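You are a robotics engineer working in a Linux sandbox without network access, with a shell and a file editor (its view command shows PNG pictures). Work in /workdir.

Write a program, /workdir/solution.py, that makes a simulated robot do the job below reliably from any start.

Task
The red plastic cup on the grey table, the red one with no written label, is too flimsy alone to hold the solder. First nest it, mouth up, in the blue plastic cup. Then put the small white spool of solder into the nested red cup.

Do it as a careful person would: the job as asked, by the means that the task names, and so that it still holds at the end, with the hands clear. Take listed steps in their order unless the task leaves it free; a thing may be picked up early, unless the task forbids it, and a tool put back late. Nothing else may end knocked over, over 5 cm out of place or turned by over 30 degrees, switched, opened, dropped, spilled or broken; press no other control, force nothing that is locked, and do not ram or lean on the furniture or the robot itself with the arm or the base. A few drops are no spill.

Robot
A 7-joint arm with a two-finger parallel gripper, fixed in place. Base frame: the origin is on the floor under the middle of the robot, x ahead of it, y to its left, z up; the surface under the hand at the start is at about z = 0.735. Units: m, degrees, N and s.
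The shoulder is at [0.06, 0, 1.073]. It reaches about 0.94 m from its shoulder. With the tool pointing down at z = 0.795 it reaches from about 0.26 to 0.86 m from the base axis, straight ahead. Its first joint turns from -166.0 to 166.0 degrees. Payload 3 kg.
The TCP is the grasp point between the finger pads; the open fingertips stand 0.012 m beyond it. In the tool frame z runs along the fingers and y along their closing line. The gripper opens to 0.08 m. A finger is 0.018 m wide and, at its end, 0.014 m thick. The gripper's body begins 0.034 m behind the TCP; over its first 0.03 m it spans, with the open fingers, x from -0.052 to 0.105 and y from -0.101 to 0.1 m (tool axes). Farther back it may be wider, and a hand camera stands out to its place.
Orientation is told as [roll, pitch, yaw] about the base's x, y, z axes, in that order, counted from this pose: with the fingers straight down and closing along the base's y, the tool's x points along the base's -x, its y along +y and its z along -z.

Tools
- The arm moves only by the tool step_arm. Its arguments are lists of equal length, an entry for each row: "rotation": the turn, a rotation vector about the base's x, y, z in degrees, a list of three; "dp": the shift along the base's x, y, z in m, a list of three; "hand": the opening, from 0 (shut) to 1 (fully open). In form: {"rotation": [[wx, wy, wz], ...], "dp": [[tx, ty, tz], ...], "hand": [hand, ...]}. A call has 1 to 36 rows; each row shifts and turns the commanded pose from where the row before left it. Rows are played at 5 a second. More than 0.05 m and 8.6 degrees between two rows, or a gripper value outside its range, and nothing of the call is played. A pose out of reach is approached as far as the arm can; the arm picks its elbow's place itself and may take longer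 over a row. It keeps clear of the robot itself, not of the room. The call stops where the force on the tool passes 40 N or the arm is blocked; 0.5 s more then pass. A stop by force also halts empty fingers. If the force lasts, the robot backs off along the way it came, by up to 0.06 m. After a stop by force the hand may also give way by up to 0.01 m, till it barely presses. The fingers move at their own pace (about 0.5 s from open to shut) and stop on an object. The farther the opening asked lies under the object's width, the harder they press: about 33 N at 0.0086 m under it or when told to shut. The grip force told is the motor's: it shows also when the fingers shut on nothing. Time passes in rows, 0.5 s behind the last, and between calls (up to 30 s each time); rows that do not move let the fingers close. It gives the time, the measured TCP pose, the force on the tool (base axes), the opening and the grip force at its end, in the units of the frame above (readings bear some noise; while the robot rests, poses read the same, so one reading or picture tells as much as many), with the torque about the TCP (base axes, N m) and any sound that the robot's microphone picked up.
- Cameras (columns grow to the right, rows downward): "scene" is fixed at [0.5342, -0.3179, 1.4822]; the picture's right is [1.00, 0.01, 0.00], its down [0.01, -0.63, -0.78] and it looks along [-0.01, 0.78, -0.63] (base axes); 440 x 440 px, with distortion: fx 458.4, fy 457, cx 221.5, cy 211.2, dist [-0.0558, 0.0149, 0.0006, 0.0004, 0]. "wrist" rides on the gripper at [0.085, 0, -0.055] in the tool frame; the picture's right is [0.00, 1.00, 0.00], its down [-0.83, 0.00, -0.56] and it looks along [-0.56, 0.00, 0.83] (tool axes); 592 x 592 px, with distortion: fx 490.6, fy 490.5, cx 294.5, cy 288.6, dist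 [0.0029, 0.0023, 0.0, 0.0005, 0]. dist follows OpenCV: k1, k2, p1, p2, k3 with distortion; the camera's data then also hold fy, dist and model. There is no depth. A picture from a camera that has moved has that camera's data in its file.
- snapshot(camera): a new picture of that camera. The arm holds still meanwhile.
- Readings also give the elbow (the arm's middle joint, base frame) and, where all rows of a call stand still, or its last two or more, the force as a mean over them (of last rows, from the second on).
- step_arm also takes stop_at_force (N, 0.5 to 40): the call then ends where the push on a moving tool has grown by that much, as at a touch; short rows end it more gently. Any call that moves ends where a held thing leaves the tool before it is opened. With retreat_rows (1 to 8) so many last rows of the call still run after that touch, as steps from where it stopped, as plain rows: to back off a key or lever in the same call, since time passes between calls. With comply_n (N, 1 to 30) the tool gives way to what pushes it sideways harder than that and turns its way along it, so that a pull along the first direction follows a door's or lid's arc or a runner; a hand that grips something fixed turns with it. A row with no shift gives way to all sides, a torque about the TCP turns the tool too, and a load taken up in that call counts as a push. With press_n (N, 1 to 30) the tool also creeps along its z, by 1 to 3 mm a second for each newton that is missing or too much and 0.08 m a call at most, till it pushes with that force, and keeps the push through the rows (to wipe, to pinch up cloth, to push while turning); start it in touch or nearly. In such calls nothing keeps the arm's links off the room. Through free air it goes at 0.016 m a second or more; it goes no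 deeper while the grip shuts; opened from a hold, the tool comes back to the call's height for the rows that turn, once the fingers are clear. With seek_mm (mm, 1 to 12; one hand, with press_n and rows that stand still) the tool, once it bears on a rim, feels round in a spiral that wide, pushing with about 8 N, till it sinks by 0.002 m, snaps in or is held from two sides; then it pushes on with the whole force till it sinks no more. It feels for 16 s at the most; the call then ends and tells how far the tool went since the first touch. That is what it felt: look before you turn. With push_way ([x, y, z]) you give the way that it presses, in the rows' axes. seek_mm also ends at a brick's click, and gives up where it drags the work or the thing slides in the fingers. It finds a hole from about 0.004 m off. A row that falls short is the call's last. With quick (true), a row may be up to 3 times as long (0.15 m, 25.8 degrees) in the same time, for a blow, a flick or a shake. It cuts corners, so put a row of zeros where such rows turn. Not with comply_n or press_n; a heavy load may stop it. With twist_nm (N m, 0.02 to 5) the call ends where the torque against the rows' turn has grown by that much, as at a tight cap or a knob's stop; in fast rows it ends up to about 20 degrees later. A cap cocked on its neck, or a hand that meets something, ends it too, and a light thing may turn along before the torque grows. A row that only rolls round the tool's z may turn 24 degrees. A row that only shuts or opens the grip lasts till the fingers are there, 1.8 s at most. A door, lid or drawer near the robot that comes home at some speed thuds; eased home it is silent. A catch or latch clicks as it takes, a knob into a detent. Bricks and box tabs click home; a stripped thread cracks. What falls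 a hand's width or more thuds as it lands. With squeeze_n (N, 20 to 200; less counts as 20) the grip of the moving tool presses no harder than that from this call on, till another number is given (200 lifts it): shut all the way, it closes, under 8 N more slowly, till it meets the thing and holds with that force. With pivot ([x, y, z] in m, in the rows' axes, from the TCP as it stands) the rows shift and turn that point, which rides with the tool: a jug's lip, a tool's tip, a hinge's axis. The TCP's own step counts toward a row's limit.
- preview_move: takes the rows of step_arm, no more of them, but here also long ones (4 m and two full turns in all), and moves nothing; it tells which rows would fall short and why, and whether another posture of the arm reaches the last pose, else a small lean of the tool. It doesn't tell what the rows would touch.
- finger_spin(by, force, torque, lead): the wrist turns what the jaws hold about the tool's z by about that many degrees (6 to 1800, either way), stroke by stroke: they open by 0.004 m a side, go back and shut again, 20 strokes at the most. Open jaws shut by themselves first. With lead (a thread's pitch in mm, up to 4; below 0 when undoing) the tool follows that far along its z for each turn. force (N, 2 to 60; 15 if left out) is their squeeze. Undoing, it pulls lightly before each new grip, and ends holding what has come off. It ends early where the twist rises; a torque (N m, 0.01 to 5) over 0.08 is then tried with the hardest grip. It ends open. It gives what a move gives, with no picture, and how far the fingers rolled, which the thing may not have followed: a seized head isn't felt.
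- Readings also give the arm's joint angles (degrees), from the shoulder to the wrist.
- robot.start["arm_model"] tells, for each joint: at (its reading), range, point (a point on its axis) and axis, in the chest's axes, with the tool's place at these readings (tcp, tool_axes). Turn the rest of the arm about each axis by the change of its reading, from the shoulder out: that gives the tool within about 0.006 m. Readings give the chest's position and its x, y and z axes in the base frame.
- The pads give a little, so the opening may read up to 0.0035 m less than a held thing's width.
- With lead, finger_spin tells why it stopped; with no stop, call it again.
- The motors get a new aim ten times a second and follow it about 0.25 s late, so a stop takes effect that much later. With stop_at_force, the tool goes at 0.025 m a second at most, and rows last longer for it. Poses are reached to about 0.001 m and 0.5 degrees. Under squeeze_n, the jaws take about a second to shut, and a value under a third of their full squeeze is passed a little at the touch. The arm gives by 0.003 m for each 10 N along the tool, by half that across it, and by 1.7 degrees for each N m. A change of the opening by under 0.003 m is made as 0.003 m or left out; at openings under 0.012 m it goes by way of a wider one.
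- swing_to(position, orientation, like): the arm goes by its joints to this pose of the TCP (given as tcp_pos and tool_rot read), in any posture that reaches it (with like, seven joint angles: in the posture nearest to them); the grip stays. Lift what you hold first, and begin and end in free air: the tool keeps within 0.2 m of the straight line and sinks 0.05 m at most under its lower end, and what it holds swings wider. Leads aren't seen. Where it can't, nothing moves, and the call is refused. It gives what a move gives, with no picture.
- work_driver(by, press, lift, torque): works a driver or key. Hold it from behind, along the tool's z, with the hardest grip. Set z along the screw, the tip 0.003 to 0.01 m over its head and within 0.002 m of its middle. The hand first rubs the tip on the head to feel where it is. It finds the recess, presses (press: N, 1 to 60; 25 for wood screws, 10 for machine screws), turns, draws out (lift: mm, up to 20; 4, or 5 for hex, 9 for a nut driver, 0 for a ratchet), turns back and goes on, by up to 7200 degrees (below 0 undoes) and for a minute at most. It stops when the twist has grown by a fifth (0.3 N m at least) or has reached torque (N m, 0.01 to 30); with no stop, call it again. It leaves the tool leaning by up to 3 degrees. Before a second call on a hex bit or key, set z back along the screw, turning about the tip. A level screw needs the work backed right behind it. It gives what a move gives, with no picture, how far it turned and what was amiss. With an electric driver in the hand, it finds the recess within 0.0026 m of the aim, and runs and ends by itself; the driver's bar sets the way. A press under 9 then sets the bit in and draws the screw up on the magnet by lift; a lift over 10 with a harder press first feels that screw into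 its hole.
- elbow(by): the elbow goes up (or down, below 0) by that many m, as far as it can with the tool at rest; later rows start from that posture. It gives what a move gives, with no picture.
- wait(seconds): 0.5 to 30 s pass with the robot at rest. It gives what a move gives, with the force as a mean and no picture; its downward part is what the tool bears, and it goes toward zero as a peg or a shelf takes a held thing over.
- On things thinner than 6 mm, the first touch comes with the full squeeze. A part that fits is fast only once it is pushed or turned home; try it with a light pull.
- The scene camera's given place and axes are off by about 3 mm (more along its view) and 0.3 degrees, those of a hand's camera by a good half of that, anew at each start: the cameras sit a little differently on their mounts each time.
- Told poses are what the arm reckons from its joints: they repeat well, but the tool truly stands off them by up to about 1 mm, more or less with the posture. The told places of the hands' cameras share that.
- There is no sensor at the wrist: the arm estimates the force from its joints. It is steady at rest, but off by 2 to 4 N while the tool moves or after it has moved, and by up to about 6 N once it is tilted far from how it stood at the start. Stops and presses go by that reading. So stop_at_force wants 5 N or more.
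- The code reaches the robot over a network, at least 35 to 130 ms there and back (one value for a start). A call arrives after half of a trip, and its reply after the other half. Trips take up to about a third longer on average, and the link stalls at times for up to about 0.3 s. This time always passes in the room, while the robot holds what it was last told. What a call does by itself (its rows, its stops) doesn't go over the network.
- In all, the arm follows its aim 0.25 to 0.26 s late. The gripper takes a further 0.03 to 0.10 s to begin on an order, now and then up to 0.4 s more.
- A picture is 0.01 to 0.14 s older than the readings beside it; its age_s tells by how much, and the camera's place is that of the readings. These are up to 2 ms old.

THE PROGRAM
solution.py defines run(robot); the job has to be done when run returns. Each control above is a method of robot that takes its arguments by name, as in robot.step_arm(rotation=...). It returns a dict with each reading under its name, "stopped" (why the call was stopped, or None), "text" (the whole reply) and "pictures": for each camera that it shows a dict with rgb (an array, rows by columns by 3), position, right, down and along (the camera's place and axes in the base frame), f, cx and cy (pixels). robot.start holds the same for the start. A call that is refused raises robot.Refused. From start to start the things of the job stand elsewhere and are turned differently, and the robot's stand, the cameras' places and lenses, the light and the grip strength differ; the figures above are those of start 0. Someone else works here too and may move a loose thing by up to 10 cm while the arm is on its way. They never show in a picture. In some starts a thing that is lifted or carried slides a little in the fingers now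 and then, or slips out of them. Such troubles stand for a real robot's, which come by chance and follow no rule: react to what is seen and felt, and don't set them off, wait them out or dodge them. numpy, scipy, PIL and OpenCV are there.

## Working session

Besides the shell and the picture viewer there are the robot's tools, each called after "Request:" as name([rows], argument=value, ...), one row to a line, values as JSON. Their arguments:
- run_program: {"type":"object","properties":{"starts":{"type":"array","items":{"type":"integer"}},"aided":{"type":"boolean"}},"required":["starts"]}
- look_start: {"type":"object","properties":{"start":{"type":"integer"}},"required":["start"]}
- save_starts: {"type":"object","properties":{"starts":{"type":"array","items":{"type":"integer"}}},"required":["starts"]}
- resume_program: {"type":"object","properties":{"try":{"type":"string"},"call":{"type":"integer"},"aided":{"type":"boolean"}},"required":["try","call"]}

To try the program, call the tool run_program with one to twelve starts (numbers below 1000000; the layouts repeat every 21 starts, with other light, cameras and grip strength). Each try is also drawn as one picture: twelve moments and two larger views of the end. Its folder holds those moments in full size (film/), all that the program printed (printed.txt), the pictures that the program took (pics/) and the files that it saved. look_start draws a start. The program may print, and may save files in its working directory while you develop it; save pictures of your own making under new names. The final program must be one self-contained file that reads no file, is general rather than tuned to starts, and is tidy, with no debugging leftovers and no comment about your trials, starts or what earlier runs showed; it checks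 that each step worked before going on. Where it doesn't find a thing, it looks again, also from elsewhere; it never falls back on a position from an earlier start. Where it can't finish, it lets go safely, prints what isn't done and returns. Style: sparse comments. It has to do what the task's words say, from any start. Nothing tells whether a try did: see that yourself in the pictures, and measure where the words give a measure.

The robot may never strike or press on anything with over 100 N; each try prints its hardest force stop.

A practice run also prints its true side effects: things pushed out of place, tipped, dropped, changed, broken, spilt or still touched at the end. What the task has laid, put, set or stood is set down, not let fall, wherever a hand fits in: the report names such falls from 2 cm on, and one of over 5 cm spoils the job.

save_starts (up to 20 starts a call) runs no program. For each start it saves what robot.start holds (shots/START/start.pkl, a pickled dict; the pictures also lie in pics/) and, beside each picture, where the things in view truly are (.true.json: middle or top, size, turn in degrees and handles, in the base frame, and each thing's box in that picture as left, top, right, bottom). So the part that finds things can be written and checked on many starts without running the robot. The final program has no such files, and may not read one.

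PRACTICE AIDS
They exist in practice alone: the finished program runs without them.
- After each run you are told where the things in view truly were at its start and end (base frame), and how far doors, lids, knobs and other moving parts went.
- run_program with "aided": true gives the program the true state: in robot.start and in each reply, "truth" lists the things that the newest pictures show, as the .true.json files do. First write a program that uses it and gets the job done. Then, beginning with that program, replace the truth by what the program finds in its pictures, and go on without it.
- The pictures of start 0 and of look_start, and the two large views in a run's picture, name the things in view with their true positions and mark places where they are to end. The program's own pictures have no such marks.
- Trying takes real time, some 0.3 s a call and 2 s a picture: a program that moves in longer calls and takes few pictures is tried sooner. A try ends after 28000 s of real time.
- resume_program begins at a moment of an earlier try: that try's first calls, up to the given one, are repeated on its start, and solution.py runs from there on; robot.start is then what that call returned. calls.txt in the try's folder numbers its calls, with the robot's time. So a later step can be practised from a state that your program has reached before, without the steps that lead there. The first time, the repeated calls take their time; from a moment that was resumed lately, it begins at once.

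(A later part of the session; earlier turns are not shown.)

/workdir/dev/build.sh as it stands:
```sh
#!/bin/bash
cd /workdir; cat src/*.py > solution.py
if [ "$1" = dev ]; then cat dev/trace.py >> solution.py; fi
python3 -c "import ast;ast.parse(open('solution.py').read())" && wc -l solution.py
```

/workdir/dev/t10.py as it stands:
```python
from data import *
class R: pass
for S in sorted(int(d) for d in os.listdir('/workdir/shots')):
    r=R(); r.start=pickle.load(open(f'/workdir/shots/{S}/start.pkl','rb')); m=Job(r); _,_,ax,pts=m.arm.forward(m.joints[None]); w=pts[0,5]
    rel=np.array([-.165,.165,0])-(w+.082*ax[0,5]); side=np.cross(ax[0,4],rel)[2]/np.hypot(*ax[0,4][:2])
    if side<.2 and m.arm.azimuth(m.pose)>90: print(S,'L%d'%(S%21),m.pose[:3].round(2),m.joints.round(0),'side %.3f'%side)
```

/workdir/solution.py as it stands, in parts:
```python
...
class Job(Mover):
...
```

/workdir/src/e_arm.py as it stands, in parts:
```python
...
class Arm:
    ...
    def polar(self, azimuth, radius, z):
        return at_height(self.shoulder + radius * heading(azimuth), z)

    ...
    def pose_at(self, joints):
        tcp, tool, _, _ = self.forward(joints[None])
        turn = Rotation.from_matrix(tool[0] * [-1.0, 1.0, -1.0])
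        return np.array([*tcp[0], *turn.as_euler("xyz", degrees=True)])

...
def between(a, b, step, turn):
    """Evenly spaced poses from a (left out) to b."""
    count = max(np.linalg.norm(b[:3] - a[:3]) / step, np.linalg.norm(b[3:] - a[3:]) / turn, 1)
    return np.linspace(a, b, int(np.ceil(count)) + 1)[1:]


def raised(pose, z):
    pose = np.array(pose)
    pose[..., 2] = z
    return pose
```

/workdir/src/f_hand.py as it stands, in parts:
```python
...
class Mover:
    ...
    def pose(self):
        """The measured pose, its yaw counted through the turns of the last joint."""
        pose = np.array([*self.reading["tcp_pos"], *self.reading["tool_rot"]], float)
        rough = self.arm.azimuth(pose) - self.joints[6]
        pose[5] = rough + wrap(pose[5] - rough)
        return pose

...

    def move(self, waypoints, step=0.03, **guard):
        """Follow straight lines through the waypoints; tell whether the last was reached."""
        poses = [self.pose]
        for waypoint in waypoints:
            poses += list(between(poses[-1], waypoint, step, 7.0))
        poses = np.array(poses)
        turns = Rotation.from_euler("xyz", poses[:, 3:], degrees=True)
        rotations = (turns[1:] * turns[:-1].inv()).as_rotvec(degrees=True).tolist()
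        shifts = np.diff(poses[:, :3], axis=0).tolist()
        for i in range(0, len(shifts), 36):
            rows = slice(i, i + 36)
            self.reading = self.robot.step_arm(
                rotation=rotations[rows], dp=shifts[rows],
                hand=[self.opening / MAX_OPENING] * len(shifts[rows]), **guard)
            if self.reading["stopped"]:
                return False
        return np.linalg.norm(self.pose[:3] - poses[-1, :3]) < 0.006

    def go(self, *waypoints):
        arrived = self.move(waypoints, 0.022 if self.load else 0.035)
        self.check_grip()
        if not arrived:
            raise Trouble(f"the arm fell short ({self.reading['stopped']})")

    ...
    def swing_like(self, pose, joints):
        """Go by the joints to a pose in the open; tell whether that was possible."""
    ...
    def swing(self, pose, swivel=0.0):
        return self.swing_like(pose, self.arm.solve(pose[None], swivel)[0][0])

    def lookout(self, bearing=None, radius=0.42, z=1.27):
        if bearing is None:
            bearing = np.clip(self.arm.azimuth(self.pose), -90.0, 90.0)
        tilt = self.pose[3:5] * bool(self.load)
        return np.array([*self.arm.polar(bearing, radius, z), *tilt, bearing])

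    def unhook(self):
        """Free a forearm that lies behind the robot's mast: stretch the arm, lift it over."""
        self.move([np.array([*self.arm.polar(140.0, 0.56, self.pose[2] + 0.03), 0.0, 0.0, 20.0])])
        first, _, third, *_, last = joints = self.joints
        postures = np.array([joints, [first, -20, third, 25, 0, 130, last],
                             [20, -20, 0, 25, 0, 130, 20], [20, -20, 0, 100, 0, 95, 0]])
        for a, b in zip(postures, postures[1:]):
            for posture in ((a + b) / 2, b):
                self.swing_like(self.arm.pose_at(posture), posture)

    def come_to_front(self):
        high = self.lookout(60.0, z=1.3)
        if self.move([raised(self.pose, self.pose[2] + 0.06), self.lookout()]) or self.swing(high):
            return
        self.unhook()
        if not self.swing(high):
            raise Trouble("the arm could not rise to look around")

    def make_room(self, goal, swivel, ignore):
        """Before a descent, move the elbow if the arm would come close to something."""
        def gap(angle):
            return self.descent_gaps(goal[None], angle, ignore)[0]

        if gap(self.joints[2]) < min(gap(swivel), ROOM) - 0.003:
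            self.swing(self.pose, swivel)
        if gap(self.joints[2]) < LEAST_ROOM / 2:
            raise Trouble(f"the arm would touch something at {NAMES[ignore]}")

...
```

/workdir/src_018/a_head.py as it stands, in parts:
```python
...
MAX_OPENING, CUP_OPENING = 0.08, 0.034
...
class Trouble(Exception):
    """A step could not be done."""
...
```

```bash
cd /workdir/runs; for d in 024_start3 024_start1 024_start106 024_start108; do echo == $d; head -12 $d/log.txt | cut -c1-260; done; cat 024_start3/calls.txt; cd ..; python3 dev/summ.py 024
```

```text
== 024_start3
  2.9 move (([-0.1226, 0.363, 1.2358, 0.0, 0.0, 0.0],[0.0601, 0.42, 1.27, 0.0, 0.0, 90.0]))  -> False | [-0.0873, 0.3744, 1.2423, 0.1, 0.1, 17.2] F[-0.1, -1.0, 0.2] w0.0802 g0 J3 45 
  2.9 swing_like ([0.2701, 0.3637, 1.3, 0.0, 0.0, 60.0],[59.9926, -22.5334, 0.0, 108.3598, -0.0033, 94.1851, 0.0009])  -> False | [-0.0873, 0.3744, 1.2423, 0.1, 0.1, 17.2] F[-0.1, -1.0, 0.2] w0.0802 g0 J3 45 
  4.0 move (([-0.3689, 0.36, 1.2723, 0.0, 0.0, 20.0]))  -> False | [-0.1379, 0.3716, 1.2476, 0.0, -0.1, 17.7] F[-1.0, 0.5, 1.0] w0.0802 g0 J3 46 
  4.0 swing_like ([-0.1214, 0.3499, 1.4692, -0.9612, -20.1183, 26.9126],[14.1, -47.15, 46.2, 68.2, 27.25, 125.7, 48.4])  -> False | [-0.1379, 0.3716, 1.2476, 0.0, -0.1, 17.7] F[-1.0, 0.5, 1.0] w0.0802 g0 J3 46 
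  4.0 swing_like ([0.0315, 0.2438, 1.6685, 21.3338, -36.2182, 8.1872],[14.1, -20.0, 46.2, 25.0, 0.0, 130.0, 48.4])  -> False | [-0.1379, 0.3716, 1.2476, 0.0, -0.1, 17.7] F[-1.0, 0.5, 1.0] w0.0802 g0 J3 46 
  4.0 swing_like ([0.1206, 0.157, 1.6948, 20.7671, -39.7814, 0.2007],[17.05, -20.0, 23.1, 25.0, 0.0, 130.0, 34.2])  -> False | [-0.1379, 0.3716, 1.2476, 0.0, -0.1, 17.7] F[-1.0, 0.5, 1.0] w0.0802 g0 J3 46 
  4.0 swing_like ([0.1815, 0.0443, 1.704, 18.8842, -41.6532, -7.2267],[20.0, -20.0, 0.0, 25.0, 0.0, 130.0, 20.0])  -> False | [-0.1379, 0.3716, 1.2476, 0.0, -0.1, 17.7] F[-1.0, 0.5, 1.0] w0.0802 g0 J3 46 
  4.0 swing_like ([0.3751, 0.1147, 1.5869, 4.6319, -24.6061, 9.0003],[20.0, -20.0, 0.0, 62.5, 0.0, 112.5, 10.0])  -> False | [-0.1379, 0.3716, 1.2476, 0.0, -0.1, 17.7] F[-1.0, 0.5, 1.0] w0.0802 g0 J3 46 
  4.0 swing_like ([0.4726, 0.1502, 1.3478, 0.0031, -5.0116, 20.0087],[20.0, -20.0, 0.0, 100.0, 0.0, 95.0, 0.0])  -> False | [-0.1379, 0.3716, 1.2476, 0.0, -0.1, 17.7] F[-1.0, 0.5, 1.0] w0.0802 g0 J3 46 
  4.0 swing_like ([0.2701, 0.3637, 1.3, 0.0, 0.0, 60.0],[59.9926, -22.5334, 0.0, 108.3598, -0.0033, 94.1851, 0.0009])  -> False | [-0.1379, 0.3716, 1.2476, 0.0, -0.1, 17.7] F[-1.0, 0.5, 1.0] w0.0802 g0 J3 46 
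  5.4   move (([-0.1379, 0.3716, 1.2476, 0.0, -0.1, 17.7]),0.02)  -> True | [-0.1378, 0.3717, 1.2476, 0.0, 0.1, 17.8] F[-1.3, 0.5, 0.9] w0.0802 g0 J3 46 
  5.4  back_off ()  -> None 
== 024_start1
  2.9 move (([-0.1146, 0.3564, 1.1309, 0.1, 0.0, -0.0],[0.0601, 0.4201, 1.27, 0.0, 0.0, 90.0]))  -> False | [-0.0748, 0.3711, 1.1627, 0.2, 0.1, 20.9] F[-0.3, 0.8, -0.3] w0.0800 g0 J3 52 
  2.9 swing_like ([0.2701, 0.3638, 1.3, 0.0, 0.0, 60.0],[59.9976, -22.5384, 0.0, 108.3072, -0.0049, 94.2257, -0.0058])  -> False | [-0.0748, 0.3711, 1.1627, 0.2, 0.1, 20.9] F[-0.3, 0.8, -0.3] w0.0800 g0 J3 52 
  5.6 move (([-0.3689, 0.3601, 1.1927, 0.0, 0.0, 20.0]))  -> True | [-0.3683, 0.3598, 1.1929, -0.1, -0.5, 19.9] F[-0.1, 1.4, -0.6] w0.0800 g0 J3 64 
  7.3 swing_like ([-0.3257, 0.3139, 1.421, 6.4192, -17.894, 27.9374],[25.6, -43.95, 64.1, 60.3, 31.55, 120.7, 79.7])  -> True | [-0.3261, 0.3141, 1.4213, 6.5, -17.7, 27.9] F[-0.8, -0.5, -0.2] w0.0800 g0 J3 64 
 10.3 swing_like ([-0.1153, 0.2524, 1.6387, 30.7398, -23.4401, 7.5653],[25.6, -20.0, 64.1, 25.0, 0.0, 130.0, 79.7])  -> True | [-0.1155, 0.2526, 1.6391, 30.8, -23.7, 7.7] F[-1.3, -1.3, 0.7] w0.0800 g0 J3 67 
 12.0 swing_like ([0.0654, 0.1965, 1.6861, 27.9807, -34.3379, -1.3498],[22.8, -20.0, 32.05, 25.0, 0.0, 130.0, 49.85])  -> True | [0.0652, 0.1961, 1.6862, 28.0, -34.2, -1.1] F[-1.0, -0.7, 0.3] w0.0800 g0 J3 38 
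 13.8 swing_like ([0.1816, 0.0443, 1.7037, 18.8869, -41.633, -7.2406],[20.0, -20.0, 0.0, 25.0, 0.0, 130.0, 20.0])  -> True | [0.182, 0.0439, 1.7031, 19.2, -41.4, -7.4] F[-1.0, -0.5, 0.0] w0.0800 g0 J3 6 
 15.6 swing_like ([0.3752, 0.1148, 1.5865, 4.6351, -24.5882, 8.9856],[20.0, -20.0, 0.0, 62.5, 0.0, 112.5, 10.0])  -> True | [0.3758, 0.1144, 1.5867, 4.5, -24.5, 9.3] F[-1.8, 1.4, 0.2] w0.0800 g0 J3 0 
 17.4 swing_like ([0.4726, 0.1503, 1.3474, 0.0052, -4.9946, 19.9966],[20.0, -20.0, 0.0, 100.0, 0.0, 95.0, 0.0])  -> True | [0.472, 0.1506, 1.3473, -0.1, -5.2, 20.1] F[0.5, 0.4, -0.4] w0.0800 g0 J3 0 
 19.4 swing_like ([0.2701, 0.3638, 1.3, 0.0, 0.0, 60.0],[59.9976, -22.5384, 0.0, 108.3072, -0.0049, 94.2257, -0.0058])  -> True | [0.2703, 0.3643, 1.3, -0.1, 0.1, 60.0] F[1.1, 1.0, 0.4] w0.0800 g0 J3 1 
 20.7  swing_like ([0.1539, 0.3477, 1.38, -0.0, 0.0, 74.8896],[74.8871, -26.8401, 0.0, 99.2169, -0.0056, 107.6178, -0.0074])  -> True | [0.1536, 0.3484, 1.3799, 0.0, -0.2, 74.8] F[-0.1, 0.3, -0.1] w0.0800 g0 J3 2 
      snap 0 wrist 
== 024_start106
  3.6 move (([-0.1617, 0.3772, 1.1354, 0.0, 0.0, -0.0],[0.0599, 0.42, 1.27, 0.0, 0.0, 90.0]))  -> False | [-0.0857, 0.3923, 1.182, -0.1, 0.3, 31.0] F[-1.1, -1.0, -3.1] w0.0800 g0 J3 52 
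  3.6 swing_like ([0.2699, 0.3637, 1.3, 0.0, 0.0, 60.0],[60.0022, -22.5321, 0.0, 108.3423, -0.0041, 94.1853, 0.0023])  -> False | [-0.0857, 0.3923, 1.182, -0.1, 0.3, 31.0] F[-1.1, -1.0, -3.1] w0.0800 g0 J3 52 
  6.3 move (([-0.3691, 0.36, 1.212, 0.0, 0.0, 20.0]))  -> True | [-0.3687, 0.3596, 1.212, 0.1, -0.4, 20.0] F[0.7, 0.6, -0.2] w0.0800 g0 J3 56 
  8.0 swing_like ([-0.282, 0.3267, 1.4397, 7.0523, -19.166, 20.1964],[18.3, -48.1, 56.2, 58.4, 36.0, 126.0, 76.9])  -> True | [-0.2825, 0.3266, 1.4401, 7.0, -19.2, 20.1] F[0.5, 1.5, -2.9] w0.0800 g0 J3 57 
 11.1 swing_like ([-0.0388, 0.2626, 1.6528, 32.4404, -23.9442, -5.6527],[18.3, -20.0, 56.2, 25.0, 0.0, 130.0, 76.9])  -> True | [-0.0393, 0.2629, 1.6523, 32.4, -23.9, -5.6] F[0.3, -1.4, -2.0] w0.0800 g0 J3 50 
 12.6 swing_like ([0.0947, 0.1803, 1.6903, 28.6054, -34.4209, -8.0414],[19.15, -20.0, 28.1, 25.0, 0.0, 130.0, 48.45])  -> True | [0.0944, 0.1805, 1.6903, 28.7, -34.3, -7.8] F[-0.4, 3.0, 0.2] w0.0800 g0 J3 27 
 14.1 swing_like ([0.1814, 0.0443, 1.7039, 18.8788, -41.6372, -7.2296],[20.0, -20.0, 0.0, 25.0, 0.0, 130.0, 20.0])  -> True | [0.1811, 0.0445, 1.7038, 19.1, -41.6, -7.3] F[1.3, 3.5, -1.2] w0.0800 g0 J3 1 
 16.0 swing_like ([0.3749, 0.1147, 1.5868, 4.6312, -24.5899, 8.9931],[20.0, -20.0, 0.0, 62.5, 0.0, 112.5, 10.0])  -> True | [0.3749, 0.1147, 1.5862, 4.7, -24.7, 9.1] F[0.1, 0.9, -0.9] w0.0800 g0 J3 0 
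 17.9 swing_like ([0.4724, 0.1501, 1.3477, 0.004, -4.9955, 20.0005],[20.0, -20.0, 0.0, 100.0, 0.0, 95.0, 0.0])  -> True | [0.4727, 0.1503, 1.3476, 0.2, -5.1, 20.1] F[0.5, 0.7, -0.5] w0.0800 g0 J3 -0 
 19.8 swing_like ([0.2699, 0.3637, 1.3, 0.0, 0.0, 60.0],[60.0022, -22.5321, 0.0, 108.3423, -0.0041, 94.1853, 0.0023])  -> True | [0.2694, 0.3642, 1.3003, -0.1, 0.0, 60.0] F[1.1, -0.9, -1.5] w0.0800 g0 J3 1 
 19.8  swing_like ([0.0435, 0.3596, 1.38, -0.0, 0.0, 92.6049],[92.6074, -26.8475, 0.0, 99.2678, -0.0041, 107.5752, 0.0026])  -> False | [0.2694, 0.3642, 1.3003, -0.1, 0.0, 60.0] F[1.1, -0.9, -1.5] w0.0800 g0 J3 1 
 22.2  swing_like ([0.0394, 0.4495, 1.38, -0.0, 0.0, 92.6049],[92.6068, -11.6457, 0.0, 85.2276, -0.0041, 106.4136, 0.0022])  -> True | [0.0405, 0.4495, 1.38, 0.1, 0.1, 92.7] F[0.3, 1.1, -1.1] w0.0800 g0 J3 3 
== 024_start108
  3.5 move (([-0.1735, 0.3724, 1.1577, 0.1, 0.0, 0.0],[0.0599, 0.42, 1.27, 0.0, 0.0, 90.0]))  -> False | [-0.093, 0.3894, 1.1963, 0.2, 0.0, 31.2] F[-1.2, -0.9, 0.2] w0.0799 g0 J3 51 
  3.5 swing_like ([0.2699, 0.3637, 1.3, 0.0, 0.0, 60.0],[59.9874, -22.5305, 0.0, 108.2969, -0.0036, 94.2274, -0.0124])  -> False | [-0.093, 0.3894, 1.1963, 0.2, 0.0, 31.2] F[-1.2, -0.9, 0.2] w0.0799 g0 J3 51 
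  6.2 move (([-0.3691, 0.36, 1.2263, 0.0, 0.0, 20.0]))  -> True | [-0.3692, 0.3597, 1.226, -0.2, -0.1, 19.8] F[-1.1, 0.4, -1.4] w0.0799 g0 J3 56 
  6.2 swing_like ([-0.276, 0.3281, 1.447, 7.7999, -18.7713, 18.8848],[17.9, -46.8, 56.5, 57.2, 35.4, 126.2, 78.1])  -> False | [-0.3692, 0.3597, 1.226, -0.2, -0.1, 19.8] F[-1.1, 0.4, -1.4] w0.0799 g0 J3 56 
  9.4 swing_like ([-0.0386, 0.2637, 1.652, 32.7812, -23.342, -6.8356],[17.9, -20.0, 56.5, 25.0, 0.0, 130.0, 78.1])  -> True | [-0.0388, 0.264, 1.6526, 33.1, -23.4, -7.1] F[-1.2, 0.8, -2.6] w0.0799 g0 J3 55 
 11.0 swing_like ([0.0946, 0.1807, 1.6899, 28.9089, -34.1558, -8.7079],[18.95, -20.0, 28.25, 25.0, 0.0, 130.0, 49.05])  -> True | [0.0952, 0.1807, 1.6896, 29.0, -33.9, -8.5] F[-2.4, 1.6, -1.6] w0.0799 g0 J3 31 
 12.7 swing_like ([0.1814, 0.0443, 1.7036, 18.8796, -41.635, -7.2315],[20.0, -20.0, 0.0, 25.0, 0.0, 130.0, 20.0])  -> True | [0.1815, 0.0447, 1.7035, 19.1, -41.5, -7.2] F[-0.6, 1.5, -1.7] w0.0799 g0 J3 4 
 14.5 swing_like ([0.3749, 0.1148, 1.5865, 4.6313, -24.5881, 8.9916],[20.0, -20.0, 0.0, 62.5, 0.0, 112.5, 10.0])  -> True | [0.3744, 0.1145, 1.5864, 4.5, -24.5, 9.1] F[-1.0, 0.6, -0.1] w0.0799 g0 J3 0 
 16.3 swing_like ([0.4724, 0.1502, 1.3474, 0.0032, -4.9938, 20.0002],[20.0, -20.0, 0.0, 100.0, 0.0, 95.0, 0.0])  -> True | [0.4723, 0.1503, 1.3471, 0.1, -4.9, 19.7] F[-0.2, 0.0, -1.2] w0.0799 g0 J3 0 
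 18.2 swing_like ([0.2699, 0.3637, 1.3, 0.0, 0.0, 60.0],[59.9874, -22.5305, 0.0, 108.2969, -0.0036, 94.2274, -0.0124])  -> True | [0.269, 0.3642, 1.2999, -0.3, -0.1, 60.2] F[-0.4, -0.4, -0.4] w0.0799 g0 J3 1 
 18.2  swing_like ([-0.0246, 0.3499, 1.38, -0.0, -0.0, 103.583],[103.5692, -26.8329, 0.0, 99.2083, -0.005, 107.6183, -0.0139])  -> False | [0.269, 0.3642, 1.2999, -0.3, -0.1, 60.2] F[-0.4, -0.4, -0.4] w0.0799 g0 J3 1 
 18.2  swing_like ([-0.0458, 0.4374, 1.38, -0.0, -0.0, 103.583],[103.571, -11.6266, 0.0, 85.1598, -0.0034, 106.4606, -0.0122])  -> False | [0.269, 0.3642, 1.2999, -0.3, -0.1, 60.2] F[-0.4, -0.4, -0.4] w0.0799 g0 J3 1 
1 2.9 s step_arm
2 4.0 s step_arm
3 5.4 s step_arm
1 L1 t  84.9 snaps 17 miss 0 search 0 gaps 031,070,031,183 w 0.0046,0.0457 | moved b3 n3 r3 s1 ['7mm/0deg']  Done
3 L3 t   5.4 snaps 0 miss 0 search 0 gaps  w  | moved    Not 
34 L13 t  72.6 snaps 18 miss 0 search 0 gaps 035,156,054,199 w 0.0043,0.0447 | moved b1 n4 r1 s1   Done
39 L18 t  71.4 snaps 17 miss 0 search 0 gaps 030,118,030,200 w 0.0041,0.0456 | moved b2 n0 r2 s1   Done
60 L18 t  71.9 snaps 17 miss 0 search 0 gaps 032,117,035,197 w 0.0045,0.0454 | moved b2 n3 r2 s2 ['7mm/4deg']  Done
106 L1 t  96.8 snaps 21 miss 0 search 0 gaps 030,069,031,030,183 w 0.0042,0.0458 | moved b1 n7 r2 s50   Done
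108 L3 t  84.2 snaps 18 miss 0 search 0 gaps 030,147,053,199 w 0.0043,0.0448 | moved b1 n7 r1 s1   Done
123 L18 t  71.1 snaps 17 miss 0 search 0 gaps 031,119,035,200 w 0.0045,0.0457 | moved b4 n3 r6 s3   Done
```

```bash
cd /workdir; python3 - <<'E'
p='/workdir/src/f_hand.py'; s=open(p).read()
old=s[s.index('    def move(self, waypoints'):s.index('    def go(self')]
new='''    def calls(self, waypoints, step):
        """Yield the rows, a call at a time, for straight lines through the waypoints."""
        poses = [self.pose]
        for waypoint in waypoints:
            poses += list(between(poses[-1], waypoint, step, 7.0))
        poses = np.array(poses)
        turns = Rotation.from_euler("xyz", poses[:, 3:], degrees=True)
        rotations = (turns[1:] * turns[:-1].inv()).as_rotvec(degrees=True).tolist()
        shifts = np.diff(poses[:, :3], axis=0).tolist()
        hands = [self.opening / MAX_OPENING] * len(shifts)
        for i in range(0, len(shifts), 36):
            rows = slice(i, i + 36)
            yield {"rotation": rotations[rows], "dp": shifts[rows], "hand": hands[rows]}

    def in_reach(self, waypoints):
        return not self.robot.preview_move(**next(self.calls(waypoints, 0.03))).get(
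            "would fall short")

    def move(self, waypoints, step=0.03, **guard):
        """Follow the waypoints; tell whether the last was reached."""
        for rows in self.calls(waypoints, step):
            self.reading = self.robot.step_arm(**rows, **guard)
            if self.reading["stopped"]:
                return False
        return np.linalg.norm(self.pose[:3] - waypoints[-1][:3]) < 0.006

'''
s=s.replace(old,new)
old=s[s.index('    def unhook(self):'):s.index('    def make_room(')]
new='''    def unhook(self):
        """Free a forearm that lies behind the robot's mast: stretch the arm, lift it over."""
        for azimuth, rise in ((140.0, 0.03), (132.0, 0.0), (125.0, -0.03)):
            out = np.array([*self.arm.polar(azimuth, 0.57, self.pose[2] + rise), 0.0, 0.0, 20.0])
            if self.in_reach([out]):
                self.move([out])
                break
        first, _, third, *_, last = joints = self.joints
        postures = np.array([joints, [first, -20, third, 25, 0, 130, last],
                             [20, -20, 0, 25, 0, 130, 20], [20, -20, 0, 100, 0, 95, 0]])
        for a, b in zip(postures, postures[1:]):
            for posture in ((a + b) / 2, b):
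                self.swing_like(self.arm.pose_at(posture), posture)

    def come_to_front(self):
        route = [raised(self.pose, self.pose[2] + 0.06), self.lookout()]
        if self.in_reach(route) and self.move(route):
            return
        high = self.lookout(60.0, z=1.3)
        if not self.swing(high):
            self.unhook()
            if not self.swing(high):
                raise Trouble("the arm could not rise to look around")

'''
s=s.replace(old,new); open(p,'w').write(s)
E
awk 'length>100{print FILENAME": "FNR}' src/*.py; dev/build.sh dev; python3 -c "
print([s for s in range(1000,1250) if s%21 in (1,3)])"
```

```text
1043 solution.py
[1009, 1011, 1030, 1032, 1051, 1053, 1072, 1074, 1093, 1095, 1114, 1116, 1135, 1137, 1156, 1158, 1177, 1179, 1198, 1200, 1219, 1221, 1240, 1242]
```

Request:
save_starts(starts=[1009,1011,1030,1032,1051,1053,1072,1074,1093,1095,1114,1116,1135,1137,1156,1158,1177,1179,1198,1200])

```text
shots/1009: start.pkl, pics/000_scene.true.json, pics/000_wrist.true.json
shots/1011: start.pkl, pics/000_scene.true.json, pics/000_wrist.true.json
shots/1030: start.pkl, pics/000_scene.true.json, pics/000_wrist.true.json
shots/1032: start.pkl, pics/000_scene.true.json, pics/000_wrist.true.json
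shots/1051: start.pkl, pics/000_scene.true.json, pics/000_wrist.true.json
shots/1053: start.pkl, pics/000_scene.true.json, pics/000_wrist.true.json
shots/1072: start.pkl, pics/000_scene.true.json, pics/000_wrist.true.json
shots/1074: start.pkl, pics/000_scene.true.json, pics/000_wrist.true.json
shots/1093: start.pkl, pics/000_scene.true.json, pics/000_wrist.true.json
shots/1095: start.pkl, pics/000_scene.true.json, pics/000_wrist.true.json
shots/1114: start.pkl, pics/000_scene.true.json, pics/000_wrist.true.json
shots/1116: start.pkl, pics/000_scene.true.json, pics/000_wrist.true.json
shots/1135: start.pkl, pics/000_scene.true.json, pics/000_wrist.true.json
shots/1137: start.pkl, pics/000_scene.true.json, pics/000_wrist.true.json
shots/1156: start.pkl, pics/000_scene.true.json, pics/000_wrist.true.json
shots/1158: start.pkl, pics/000_scene.true.json, pics/000_wrist.true.json
shots/1177: start.pkl, pics/000_scene.true.json, pics/000_wrist.true.json
shots/1179: start.pkl, pics/000_scene.true.json, pics/000_wrist.true.json
shots/1198: start.pkl, pics/000_scene.true.json, pics/000_wrist.true.json
shots/1200: start.pkl, pics/000_scene.true.json, pics/000_wrist.true.json
```

```bash
cd /workdir/dev; python3 t10.py | awk '$1>1000'; cd ..; cp solution.py /tmp/full.py; cat >> solution.py <<'E'

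_f = Job.find_all
def only(self):
    self.come_to_front(); raise Trouble("front ok")
Job.find_all = only
E
```

```text
1009 L1 [-0.02  0.47  1.14] [ 38. -27.  53. 124.  22.  74.  81.] side 0.019
1030 L1 [-0.06  0.42  1.11] [ 74. -24.  29. 136.  13.  67.  96.] side 0.044
1032 L3 [-0.16  0.46  1.11] [110.  -8.   6. 122.   1.  66. 115.] side 0.045
1053 L3 [-0.06  0.43  1.1 ] [ 66. -23.  36. 133.  14.  66.  94.] side 0.040
1093 L1 [-0.06  0.4   1.14] [ 74. -28.  27. 133.  13.  73.  95.] side 0.047
1116 L3 [-0.17  0.34  1.09] [ 62. -42.  52. 138.  34.  74.  96.] side -0.070
1137 L3 [-0.    0.46  1.11] [ 49. -22.  44. 130.  17.  67.  84.] side 0.049
1156 L1 [-0.21  0.52  1.16] [125.   4.  -7. 100.   1.  76. 118.] side 0.038
1177 L1 [-0.16  0.36  1.17] [ 64. -38.  45. 129.  26.  81.  98.] side -0.050
```

Request:
run_program(starts=[1,3,106,108,1116,1177,1009,150,19,1156,1032,222], aided=true)

```text
start 1: the program ran to its end; ended at 17 s after 12 calls; force stops 0; side effects: none; picture: runs/026_start1/film.png
truly, at the start (base frame, m): taped plastic cup middle [0.306, 0.666, 0.795], turned 0.0 degrees; blue plastic cup middle [0.054, 0.579, 0.795], turned -115.0 degrees; solder spool middle [0.181, 0.586, 0.75], turned 49.0 degrees
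truly, at the end (base frame, m): taped plastic cup middle [0.306, 0.666, 0.795], turned 0.0 degrees; blue plastic cup middle [0.054, 0.579, 0.795], turned -115.0 degrees; solder spool middle [0.181, 0.586, 0.75], turned 49.0 degrees; emergency stop button middle [0.462, 0.625, 1.09], slid to 0.0 (shut 0.0, open 0.008)
truly, parts that move: emergency stop button slides from 0 (shut) to 8 (open) mm: 0 at the start, 0 to 0 on the way, 0 at the end
Not done: nesting the red cup in the blue cup and putting the spool into the nested cup, because front ok.

start 3: the program ran to its end; ended at 17 s after 12 calls; force stops 0; side effects: none; picture: runs/026_start3/film.png
truly, at the start (base frame, m): taped plastic cup middle [0.306, 0.666, 0.795], turned 0.0 degrees; blue plastic cup middle [0.014, 0.658, 0.795], turned 27.0 degrees; solder spool middle [0.183, 0.543, 0.75], turned -124.0 degrees
truly, at the end (base frame, m): taped plastic cup middle [0.306, 0.666, 0.795], turned 0.0 degrees; blue plastic cup middle [0.014, 0.658, 0.795], turned 27.0 degrees; solder spool middle [0.183, 0.543, 0.75], turned -124.0 degrees; emergency stop button middle [0.462, 0.625, 1.09], slid to 0.0 (shut 0.0, open 0.008)
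truly, parts that move: emergency stop button slides from 0 (shut) to 8 (open) mm: 0 at the start, 0 to 0 on the way, 0 at the end
Not done: nesting the red cup in the blue cup and putting the spool into the nested cup, because front ok.

start 106: the program ran to its end; ended at 17 s after 12 calls; force stops 0; side effects: none; picture: runs/026_start106/film.png
truly, at the start (base frame, m): taped plastic cup middle [0.306, 0.666, 0.795], turned 0.0 degrees; blue plastic cup middle [0.054, 0.579, 0.795], turned -115.0 degrees; solder spool middle [0.181, 0.586, 0.75], turned 49.0 degrees
truly, at the end (base frame, m): taped plastic cup middle [0.306, 0.666, 0.795], turned 0.0 degrees; blue plastic cup middle [0.054, 0.579, 0.795], turned -115.0 degrees; solder spool middle [0.181, 0.586, 0.75], turned 49.0 degrees; emergency stop button middle [0.462, 0.625, 1.09], slid to 0.0 (shut 0.0, open 0.008)
truly, parts that move: emergency stop button slides from 0 (shut) to 8 (open) mm: 0 at the start, 0 to 0 on the way, 0 at the end
Not done: nesting the red cup in the blue cup and putting the spool into the nested cup, because front ok.

start 108: the program ran to its end; ended at 17 s after 12 calls; force stops 0; side effects: none; picture: runs/026_start108/film.png
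truly, at the start (base frame, m): taped plastic cup middle [0.306, 0.666, 0.795], turned 0.0 degrees; blue plastic cup middle [0.014, 0.658, 0.795], turned 27.0 degrees; solder spool middle [0.183, 0.543, 0.75], turned -124.0 degrees
truly, at the end (base frame, m): taped plastic cup middle [0.306, 0.666, 0.795], turned 0.0 degrees; blue plastic cup middle [0.014, 0.658, 0.795], turned 27.0 degrees; solder spool middle [0.183, 0.543, 0.75], turned -124.0 degrees; emergency stop button middle [0.462, 0.625, 1.09], slid to 0.0 (shut 0.0, open 0.008)
truly, parts that move: emergency stop button slides from 0 (shut) to 8 (open) mm: 0 at the start, 0 to 0 on the way, 0 at the end
Not done: nesting the red cup in the blue cup and putting the spool into the nested cup, because front ok.

start 1116: the program ran to its end; ended at 17 s after 12 calls; force stops 0; side effects: none; picture: runs/026_start1116/film.png
truly, at the start (base frame, m): taped plastic cup middle [0.306, 0.666, 0.795], turned 0.0 degrees; blue plastic cup middle [0.014, 0.658, 0.795], turned 27.0 degrees; solder spool middle [0.183, 0.543, 0.75], turned -124.0 degrees
truly, at the end (base frame, m): taped plastic cup middle [0.306, 0.666, 0.795], turned 0.0 degrees; blue plastic cup middle [0.014, 0.658, 0.795], turned 27.0 degrees; solder spool middle [0.183, 0.543, 0.75], turned -124.0 degrees; emergency stop button middle [0.462, 0.625, 1.09], slid to 0.0 (shut 0.0, open 0.008)
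truly, parts that move: emergency stop button slides from 0 (shut) to 8 (open) mm: 0 at the start, 0 to 0 on the way, 0 at the end
Not done: nesting the red cup in the blue cup and putting the spool into the nested cup, because front ok.

start 1177: the program ran to its end; ended at 17 s after 12 calls; force stops 0; side effects: none; picture: runs/026_start1177/film.png
truly, at the start (base frame, m): taped plastic cup middle [0.306, 0.666, 0.795], turned 0.0 degrees; blue plastic cup middle [0.054, 0.579, 0.795], turned -115.0 degrees; solder spool middle [0.181, 0.586, 0.75], turned 49.0 degrees
truly, at the end (base frame, m): taped plastic cup middle [0.306, 0.666, 0.795], turned 0.0 degrees; blue plastic cup middle [0.054, 0.579, 0.795], turned -115.0 degrees; solder spool middle [0.181, 0.586, 0.75], turned 49.0 degrees; emergency stop button middle [0.462, 0.625, 1.09], slid to 0.0 (shut 0.0, open 0.008)
truly, parts that move: emergency stop button slides from 0 (shut) to 8 (open) mm: 0 at the start, 0 to 0 on the way, 0 at the end
Not done: nesting the red cup in the blue cup and putting the spool into the nested cup, because front ok.

start 1009: the program ran to its end; ended at 5 s after 3 calls; force stops 0; side effects: none; picture: runs/026_start1009/film.png
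truly, at the start (base frame, m): taped plastic cup middle [0.306, 0.666, 0.795], turned 0.0 degrees; blue plastic cup middle [0.054, 0.579, 0.795], turned -115.0 degrees; solder spool middle [0.181, 0.586, 0.75], turned 49.0 degrees
truly, at the end (base frame, m): taped plastic cup middle [0.306, 0.666, 0.795], turned 0.0 degrees; blue plastic cup middle [0.054, 0.579, 0.795], turned -115.0 degrees; solder spool middle [0.181, 0.586, 0.75], turned 49.0 degrees
Not done: nesting the red cup in the blue cup and putting the spool into the nested cup, because front ok.

start 150: the program ran to its end; ended at 6 s after 3 calls; force stops 0; side effects: none; picture: runs/026_start150/film.png
truly, at the start (base frame, m): taped plastic cup middle [0.306, 0.666, 0.795], turned 0.0 degrees; blue plastic cup middle [0.014, 0.658, 0.795], turned 27.0 degrees; solder spool middle [0.183, 0.543, 0.75], turned -124.0 degrees
truly, at the end (base frame, m): taped plastic cup middle [0.306, 0.666, 0.795], turned 0.0 degrees; blue plastic cup middle [0.014, 0.658, 0.795], turned 27.0 degrees; solder spool middle [0.183, 0.543, 0.75], turned -124.0 degrees
Not done: nesting the red cup in the blue cup and putting the spool into the nested cup, because front ok.

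start 19: the program ran to its end; ended at 5 s after 3 calls; force stops 0; side effects: none; picture: runs/026_start19/film.png
truly, at the start (base frame, m): taped plastic cup middle [0.356, 0.616, 0.795], turned 0.0 degrees; blue plastic cup middle [0.143, 0.508, 0.795], turned -17.0 degrees; solder spool middle [0.397, 0.4, 0.75], turned -142.0 degrees
truly, at the end (base frame, m): taped plastic cup middle [0.356, 0.616, 0.795], turned 0.0 degrees; blue plastic cup middle [0.143, 0.508, 0.795], turned -17.0 degrees; solder spool middle [0.397, 0.4, 0.75], turned -142.0 degrees
Not done: nesting the red cup in the blue cup and putting the spool into the nested cup, because front ok.

start 1156: the program ran to its end; ended at 4 s after 3 calls; force stops 0; side effects: none; picture: runs/026_start1156/film.png
truly, at the start (base frame, m): taped plastic cup middle [0.306, 0.666, 0.795], turned 0.0 degrees; blue plastic cup middle [0.054, 0.579, 0.795], turned -115.0 degrees; solder spool middle [0.181, 0.586, 0.75], turned 49.0 degrees
truly, at the end (base frame, m): taped plastic cup middle [0.306, 0.666, 0.795], turned 0.0 degrees; blue plastic cup middle [0.054, 0.579, 0.795], turned -115.0 degrees; solder spool middle [0.181, 0.586, 0.75], turned 49.0 degrees; emergency stop button middle [0.462, 0.625, 1.09], slid to 0.0 (shut 0.0, open 0.008)
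truly, parts that move: emergency stop button slides from 0 (shut) to 8 (open) mm: 0 at the start, 0 to 0 on the way, 0 at the end
Not done: nesting the red cup in the blue cup and putting the spool into the nested cup, because front ok.

start 1032: the program ran to its end; ended at 5 s after 3 calls; force stops 0; side effects: none; picture: runs/026_start1032/film.png
truly, at the start (base frame, m): taped plastic cup middle [0.306, 0.666, 0.795], turned 0.0 degrees; blue plastic cup middle [0.014, 0.658, 0.795], turned 27.0 degrees; solder spool middle [0.183, 0.543, 0.75], turned -124.0 degrees
truly, at the end (base frame, m): taped plastic cup middle [0.306, 0.666, 0.795], turned 0.0 degrees; blue plastic cup middle [0.014, 0.658, 0.795], turned 27.0 degrees; solder spool middle [0.183, 0.543, 0.75], turned -124.0 degrees
Not done: nesting the red cup in the blue cup and putting the spool into the nested cup, because front ok.

start 222: the program ran to its end; ended at 5 s after 3 calls; force stops 0; side effects: none; picture: runs/026_start222/film.png
truly, at the start (base frame, m): taped plastic cup middle [0.306, 0.666, 0.795], turned 0.0 degrees; blue plastic cup middle [0.171, 0.522, 0.795], turned -92.0 degrees; solder spool middle [0.439, 0.462, 0.75], turned 137.0 degrees
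truly, at the end (base frame, m): taped plastic cup middle [0.306, 0.666, 0.795], turned 0.0 degrees; blue plastic cup middle [0.171, 0.522, 0.795], turned -92.0 degrees; solder spool middle [0.439, 0.462, 0.75], turned 137.0 degrees
Not done: nesting the red cup in the blue cup and putting the spool into the nested cup, because front ok.
```

View /workdir/start0/pics/000_scene.png

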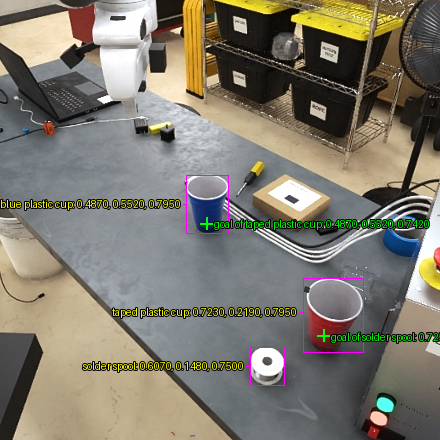

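View /workdir/runs/024_start1/film.png

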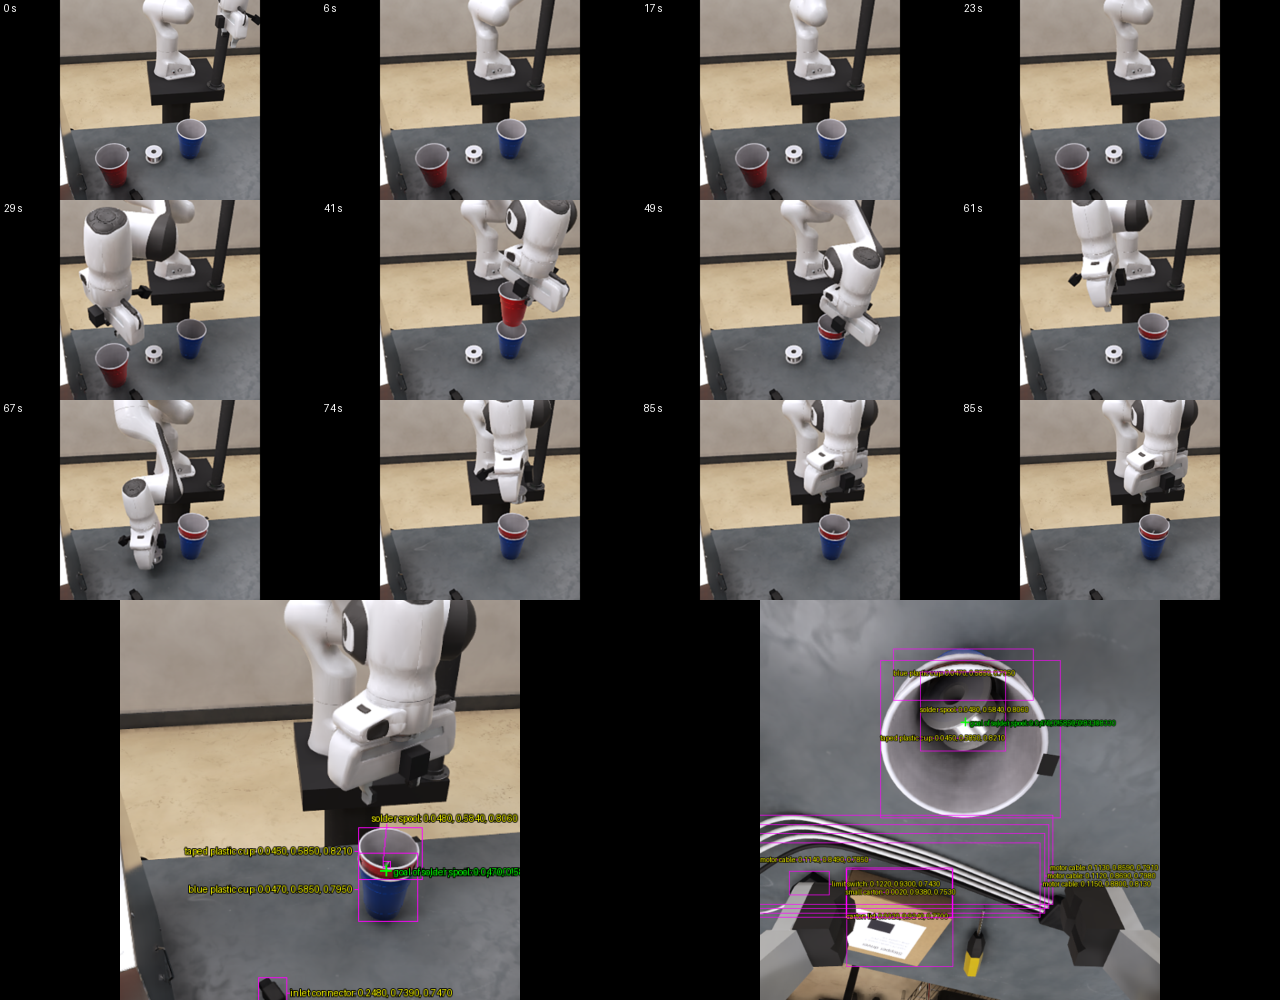

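```bash
cd /workdir; python3 - <<'E'
p='/workdir/src/f_hand.py'; s=open(p).read()
s=s.replace('''        return not self.robot.preview_move(**next(self.calls(waypoints, 0.03))).get(
            "would fall short")
''','''        rows = next(self.calls(waypoints, 0.03))
        return not self.robot.preview_move(**rows).get("would fall short")
''')
open(p,'w').write(s)
E
dev/build.sh; python3 -m pyflakes solution.py 2>&1 | head; python3 - <<'E'
import ast,re,collections
s=open('/workdir/solution.py').read(); t=ast.parse(s)
names=[n.name for n in ast.walk(t) if isinstance(n,(ast.FunctionDef,ast.ClassDef))]
for n in t.body:
    if isinstance(n,ast.Assign):
        names+=[x.id for tt in n.targets for x in ast.walk(tt) if isinstance(x,ast.Name)]
for n in set(names):
    if len(re.findall(r'\b'+n+r'\b',s))<2: print('unused',n)
print([i+1 for i,l in enumerate(s.splitlines()) if len(l)>100]); print(re.findall(r'#.*',s)); print(re.findall(r'open\(|print\(.*',s))
E
sed -n '/def calls/,/def make_room/p' solution.py
```

```text
990 solution.py
python3.13: No module named pyflakes
unused run
[]
['# a rim settles between the steps', '# from the TCP to the middle of the pads', '# wanted and least gap between the robot and other things', '# body, buttons', '# top and axis in the tool frame', '# keeps the outer fingertip off the blue rim']
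['print(f"Setting it down failed: {trouble}.")', 'print(f"Not done: {\' and \'.join(left)}, because {trouble}.")', 'print("Done: the red cup is nested in the blue cup and holds the spool.")']
    def calls(self, waypoints, step):
        """Yield the rows, a call at a time, for straight lines through the waypoints."""
        poses = [self.pose]
        for waypoint in waypoints:
            poses += list(between(poses[-1], waypoint, step, 7.0))
        poses = np.array(poses)
        turns = Rotation.from_euler("xyz", poses[:, 3:], degrees=True)
        rotations = (turns[1:] * turns[:-1].inv()).as_rotvec(degrees=True).tolist()
        shifts = np.diff(poses[:, :3], axis=0).tolist()
        hands = [self.opening / MAX_OPENING] * len(shifts)
        for i in range(0, len(shifts), 36):
            rows = slice(i, i + 36)
            yield {"rotation": rotations[rows], "dp": shifts[rows], "hand": hands[rows]}

    def in_reach(self, waypoints):
        rows = next(self.calls(waypoints, 0.03))
        return not self.robot.preview_move(**rows).get("would fall short")

    def move(self, waypoints, step=0.03, **guard):
        """Follow the waypoints; tell whether the last was reached."""
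        for rows in self.calls(waypoints, step):
            self.reading = self.robot.step_arm(**rows, **guard)
            if self.reading["stopped"]:
                return False
        return np.linalg.norm(self.pose[:3] - waypoints[-1][:3]) < 0.006

    def go(self, *waypoints):
        arrived = self.move(waypoints, 0.022 if self.load else 0.035)
        self.check_grip()
        if not arrived:
            raise Trouble(f"the arm fell short ({self.reading['stopped']})")

    def rise(self):
        if self.pose[2] < CARRY_Z - 0.005:
            self.go(raised(self.pose, CARRY_Z))

    def routes(self, start, goal):
        yield [goal]
        top = max(start[2], goal[2])
        for z in (top, max(top, 1.15), max(top, 1.25)):
            yield [raised(start, z), raised(goal, z), goal]
            for pull in (0.06, 0.14, 0.25):
                vias = [raised(start, z), raised(goal, z)]
                for via in vias:
                    radius = max(apart(via, self.arm.shoulder) - pull, 0.36)
                    via[:3] = self.arm.polar(self.arm.azimuth(via), radius, z)
                yield [vias[1], goal]
                yield [vias[0], goal]
                yield [*vias, goal]

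    def travel(self, goal):
        """Go to a pose in the open by the first route that keeps clear of everything."""
        self.rise()
        start, tried = self.pose, []
        for route in self.routes(start, goal):
            legs = [between(a, b, 0.015, 6.0) for a, b in zip([start] + route, route)]
            gaps = self.gaps(np.vstack([start, *legs]), (-22.0, 22.0))
            tried.append((gaps[1:].min(), route))
            if gaps[1:].min() > min(ROOM, gaps[0], gaps[-1]) - 0.004 and gaps[1:].min() > 0:
                return self.go(*route)
        gap, route = max(tried, key=lambda entry: entry[0])
        if gap < LEAST_ROOM:
            raise Trouble("there is no free way for the arm")
        self.go(*route)

    def swing_like(self, pose, joints):
        """Go by the joints to a pose in the open; tell whether that was possible."""
        try:
            self.reading = self.robot.swing_to(
                position=pose[:3].tolist(), orientation=wrap(pose[3:]).tolist(),
                like=joints.tolist())
        except self.robot.Refused:
            return False
        self.check_grip()
        return not self.reading["stopped"]

    def swing(self, pose, swivel=0.0):
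        return self.swing_like(pose, self.arm.solve(pose[None], swivel)[0][0])

    def lookout(self, bearing=None, radius=0.42, z=1.27):
        if bearing is None:
            bearing = np.clip(self.arm.azimuth(self.pose), -90.0, 90.0)
        tilt = self.pose[3:5] * bool(self.load)
        return np.array([*self.arm.polar(bearing, radius, z), *tilt, bearing])

    def unhook(self):
        """Free a forearm that lies behind the robot's mast: stretch the arm, lift it over."""
        for azimuth, rise in ((140.0, 0.03), (132.0, 0.0), (125.0, -0.03)):
            out = np.array([*self.arm.polar(azimuth, 0.57, self.pose[2] + rise), 0.0, 0.0, 20.0])
            if self.in_reach([out]):
                self.move([out])
                break
        first, _, third, *_, last = joints = self.joints
        postures = np.array([joints, [first, -20, third, 25, 0, 130, last],
                             [20, -20, 0, 25, 0, 130, 20], [20, -20, 0, 100, 0, 95, 0]])
        for a, b in zip(postures, postures[1:]):
            for posture in ((a + b) / 2, b):
                self.swing_like(self.arm.pose_at(posture), posture)

    def come_to_front(self):
        route = [raised(self.pose, self.pose[2] + 0.06), self.lookout()]
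        if self.in_reach(route) and self.move(route):
            return
        high = self.lookout(60.0, z=1.3)
        if not self.swing(high):
            self.unhook()
            if not self.swing(high):
                raise Trouble("the arm could not rise to look around")

    def make_room(self, goal, swivel, ignore):
```

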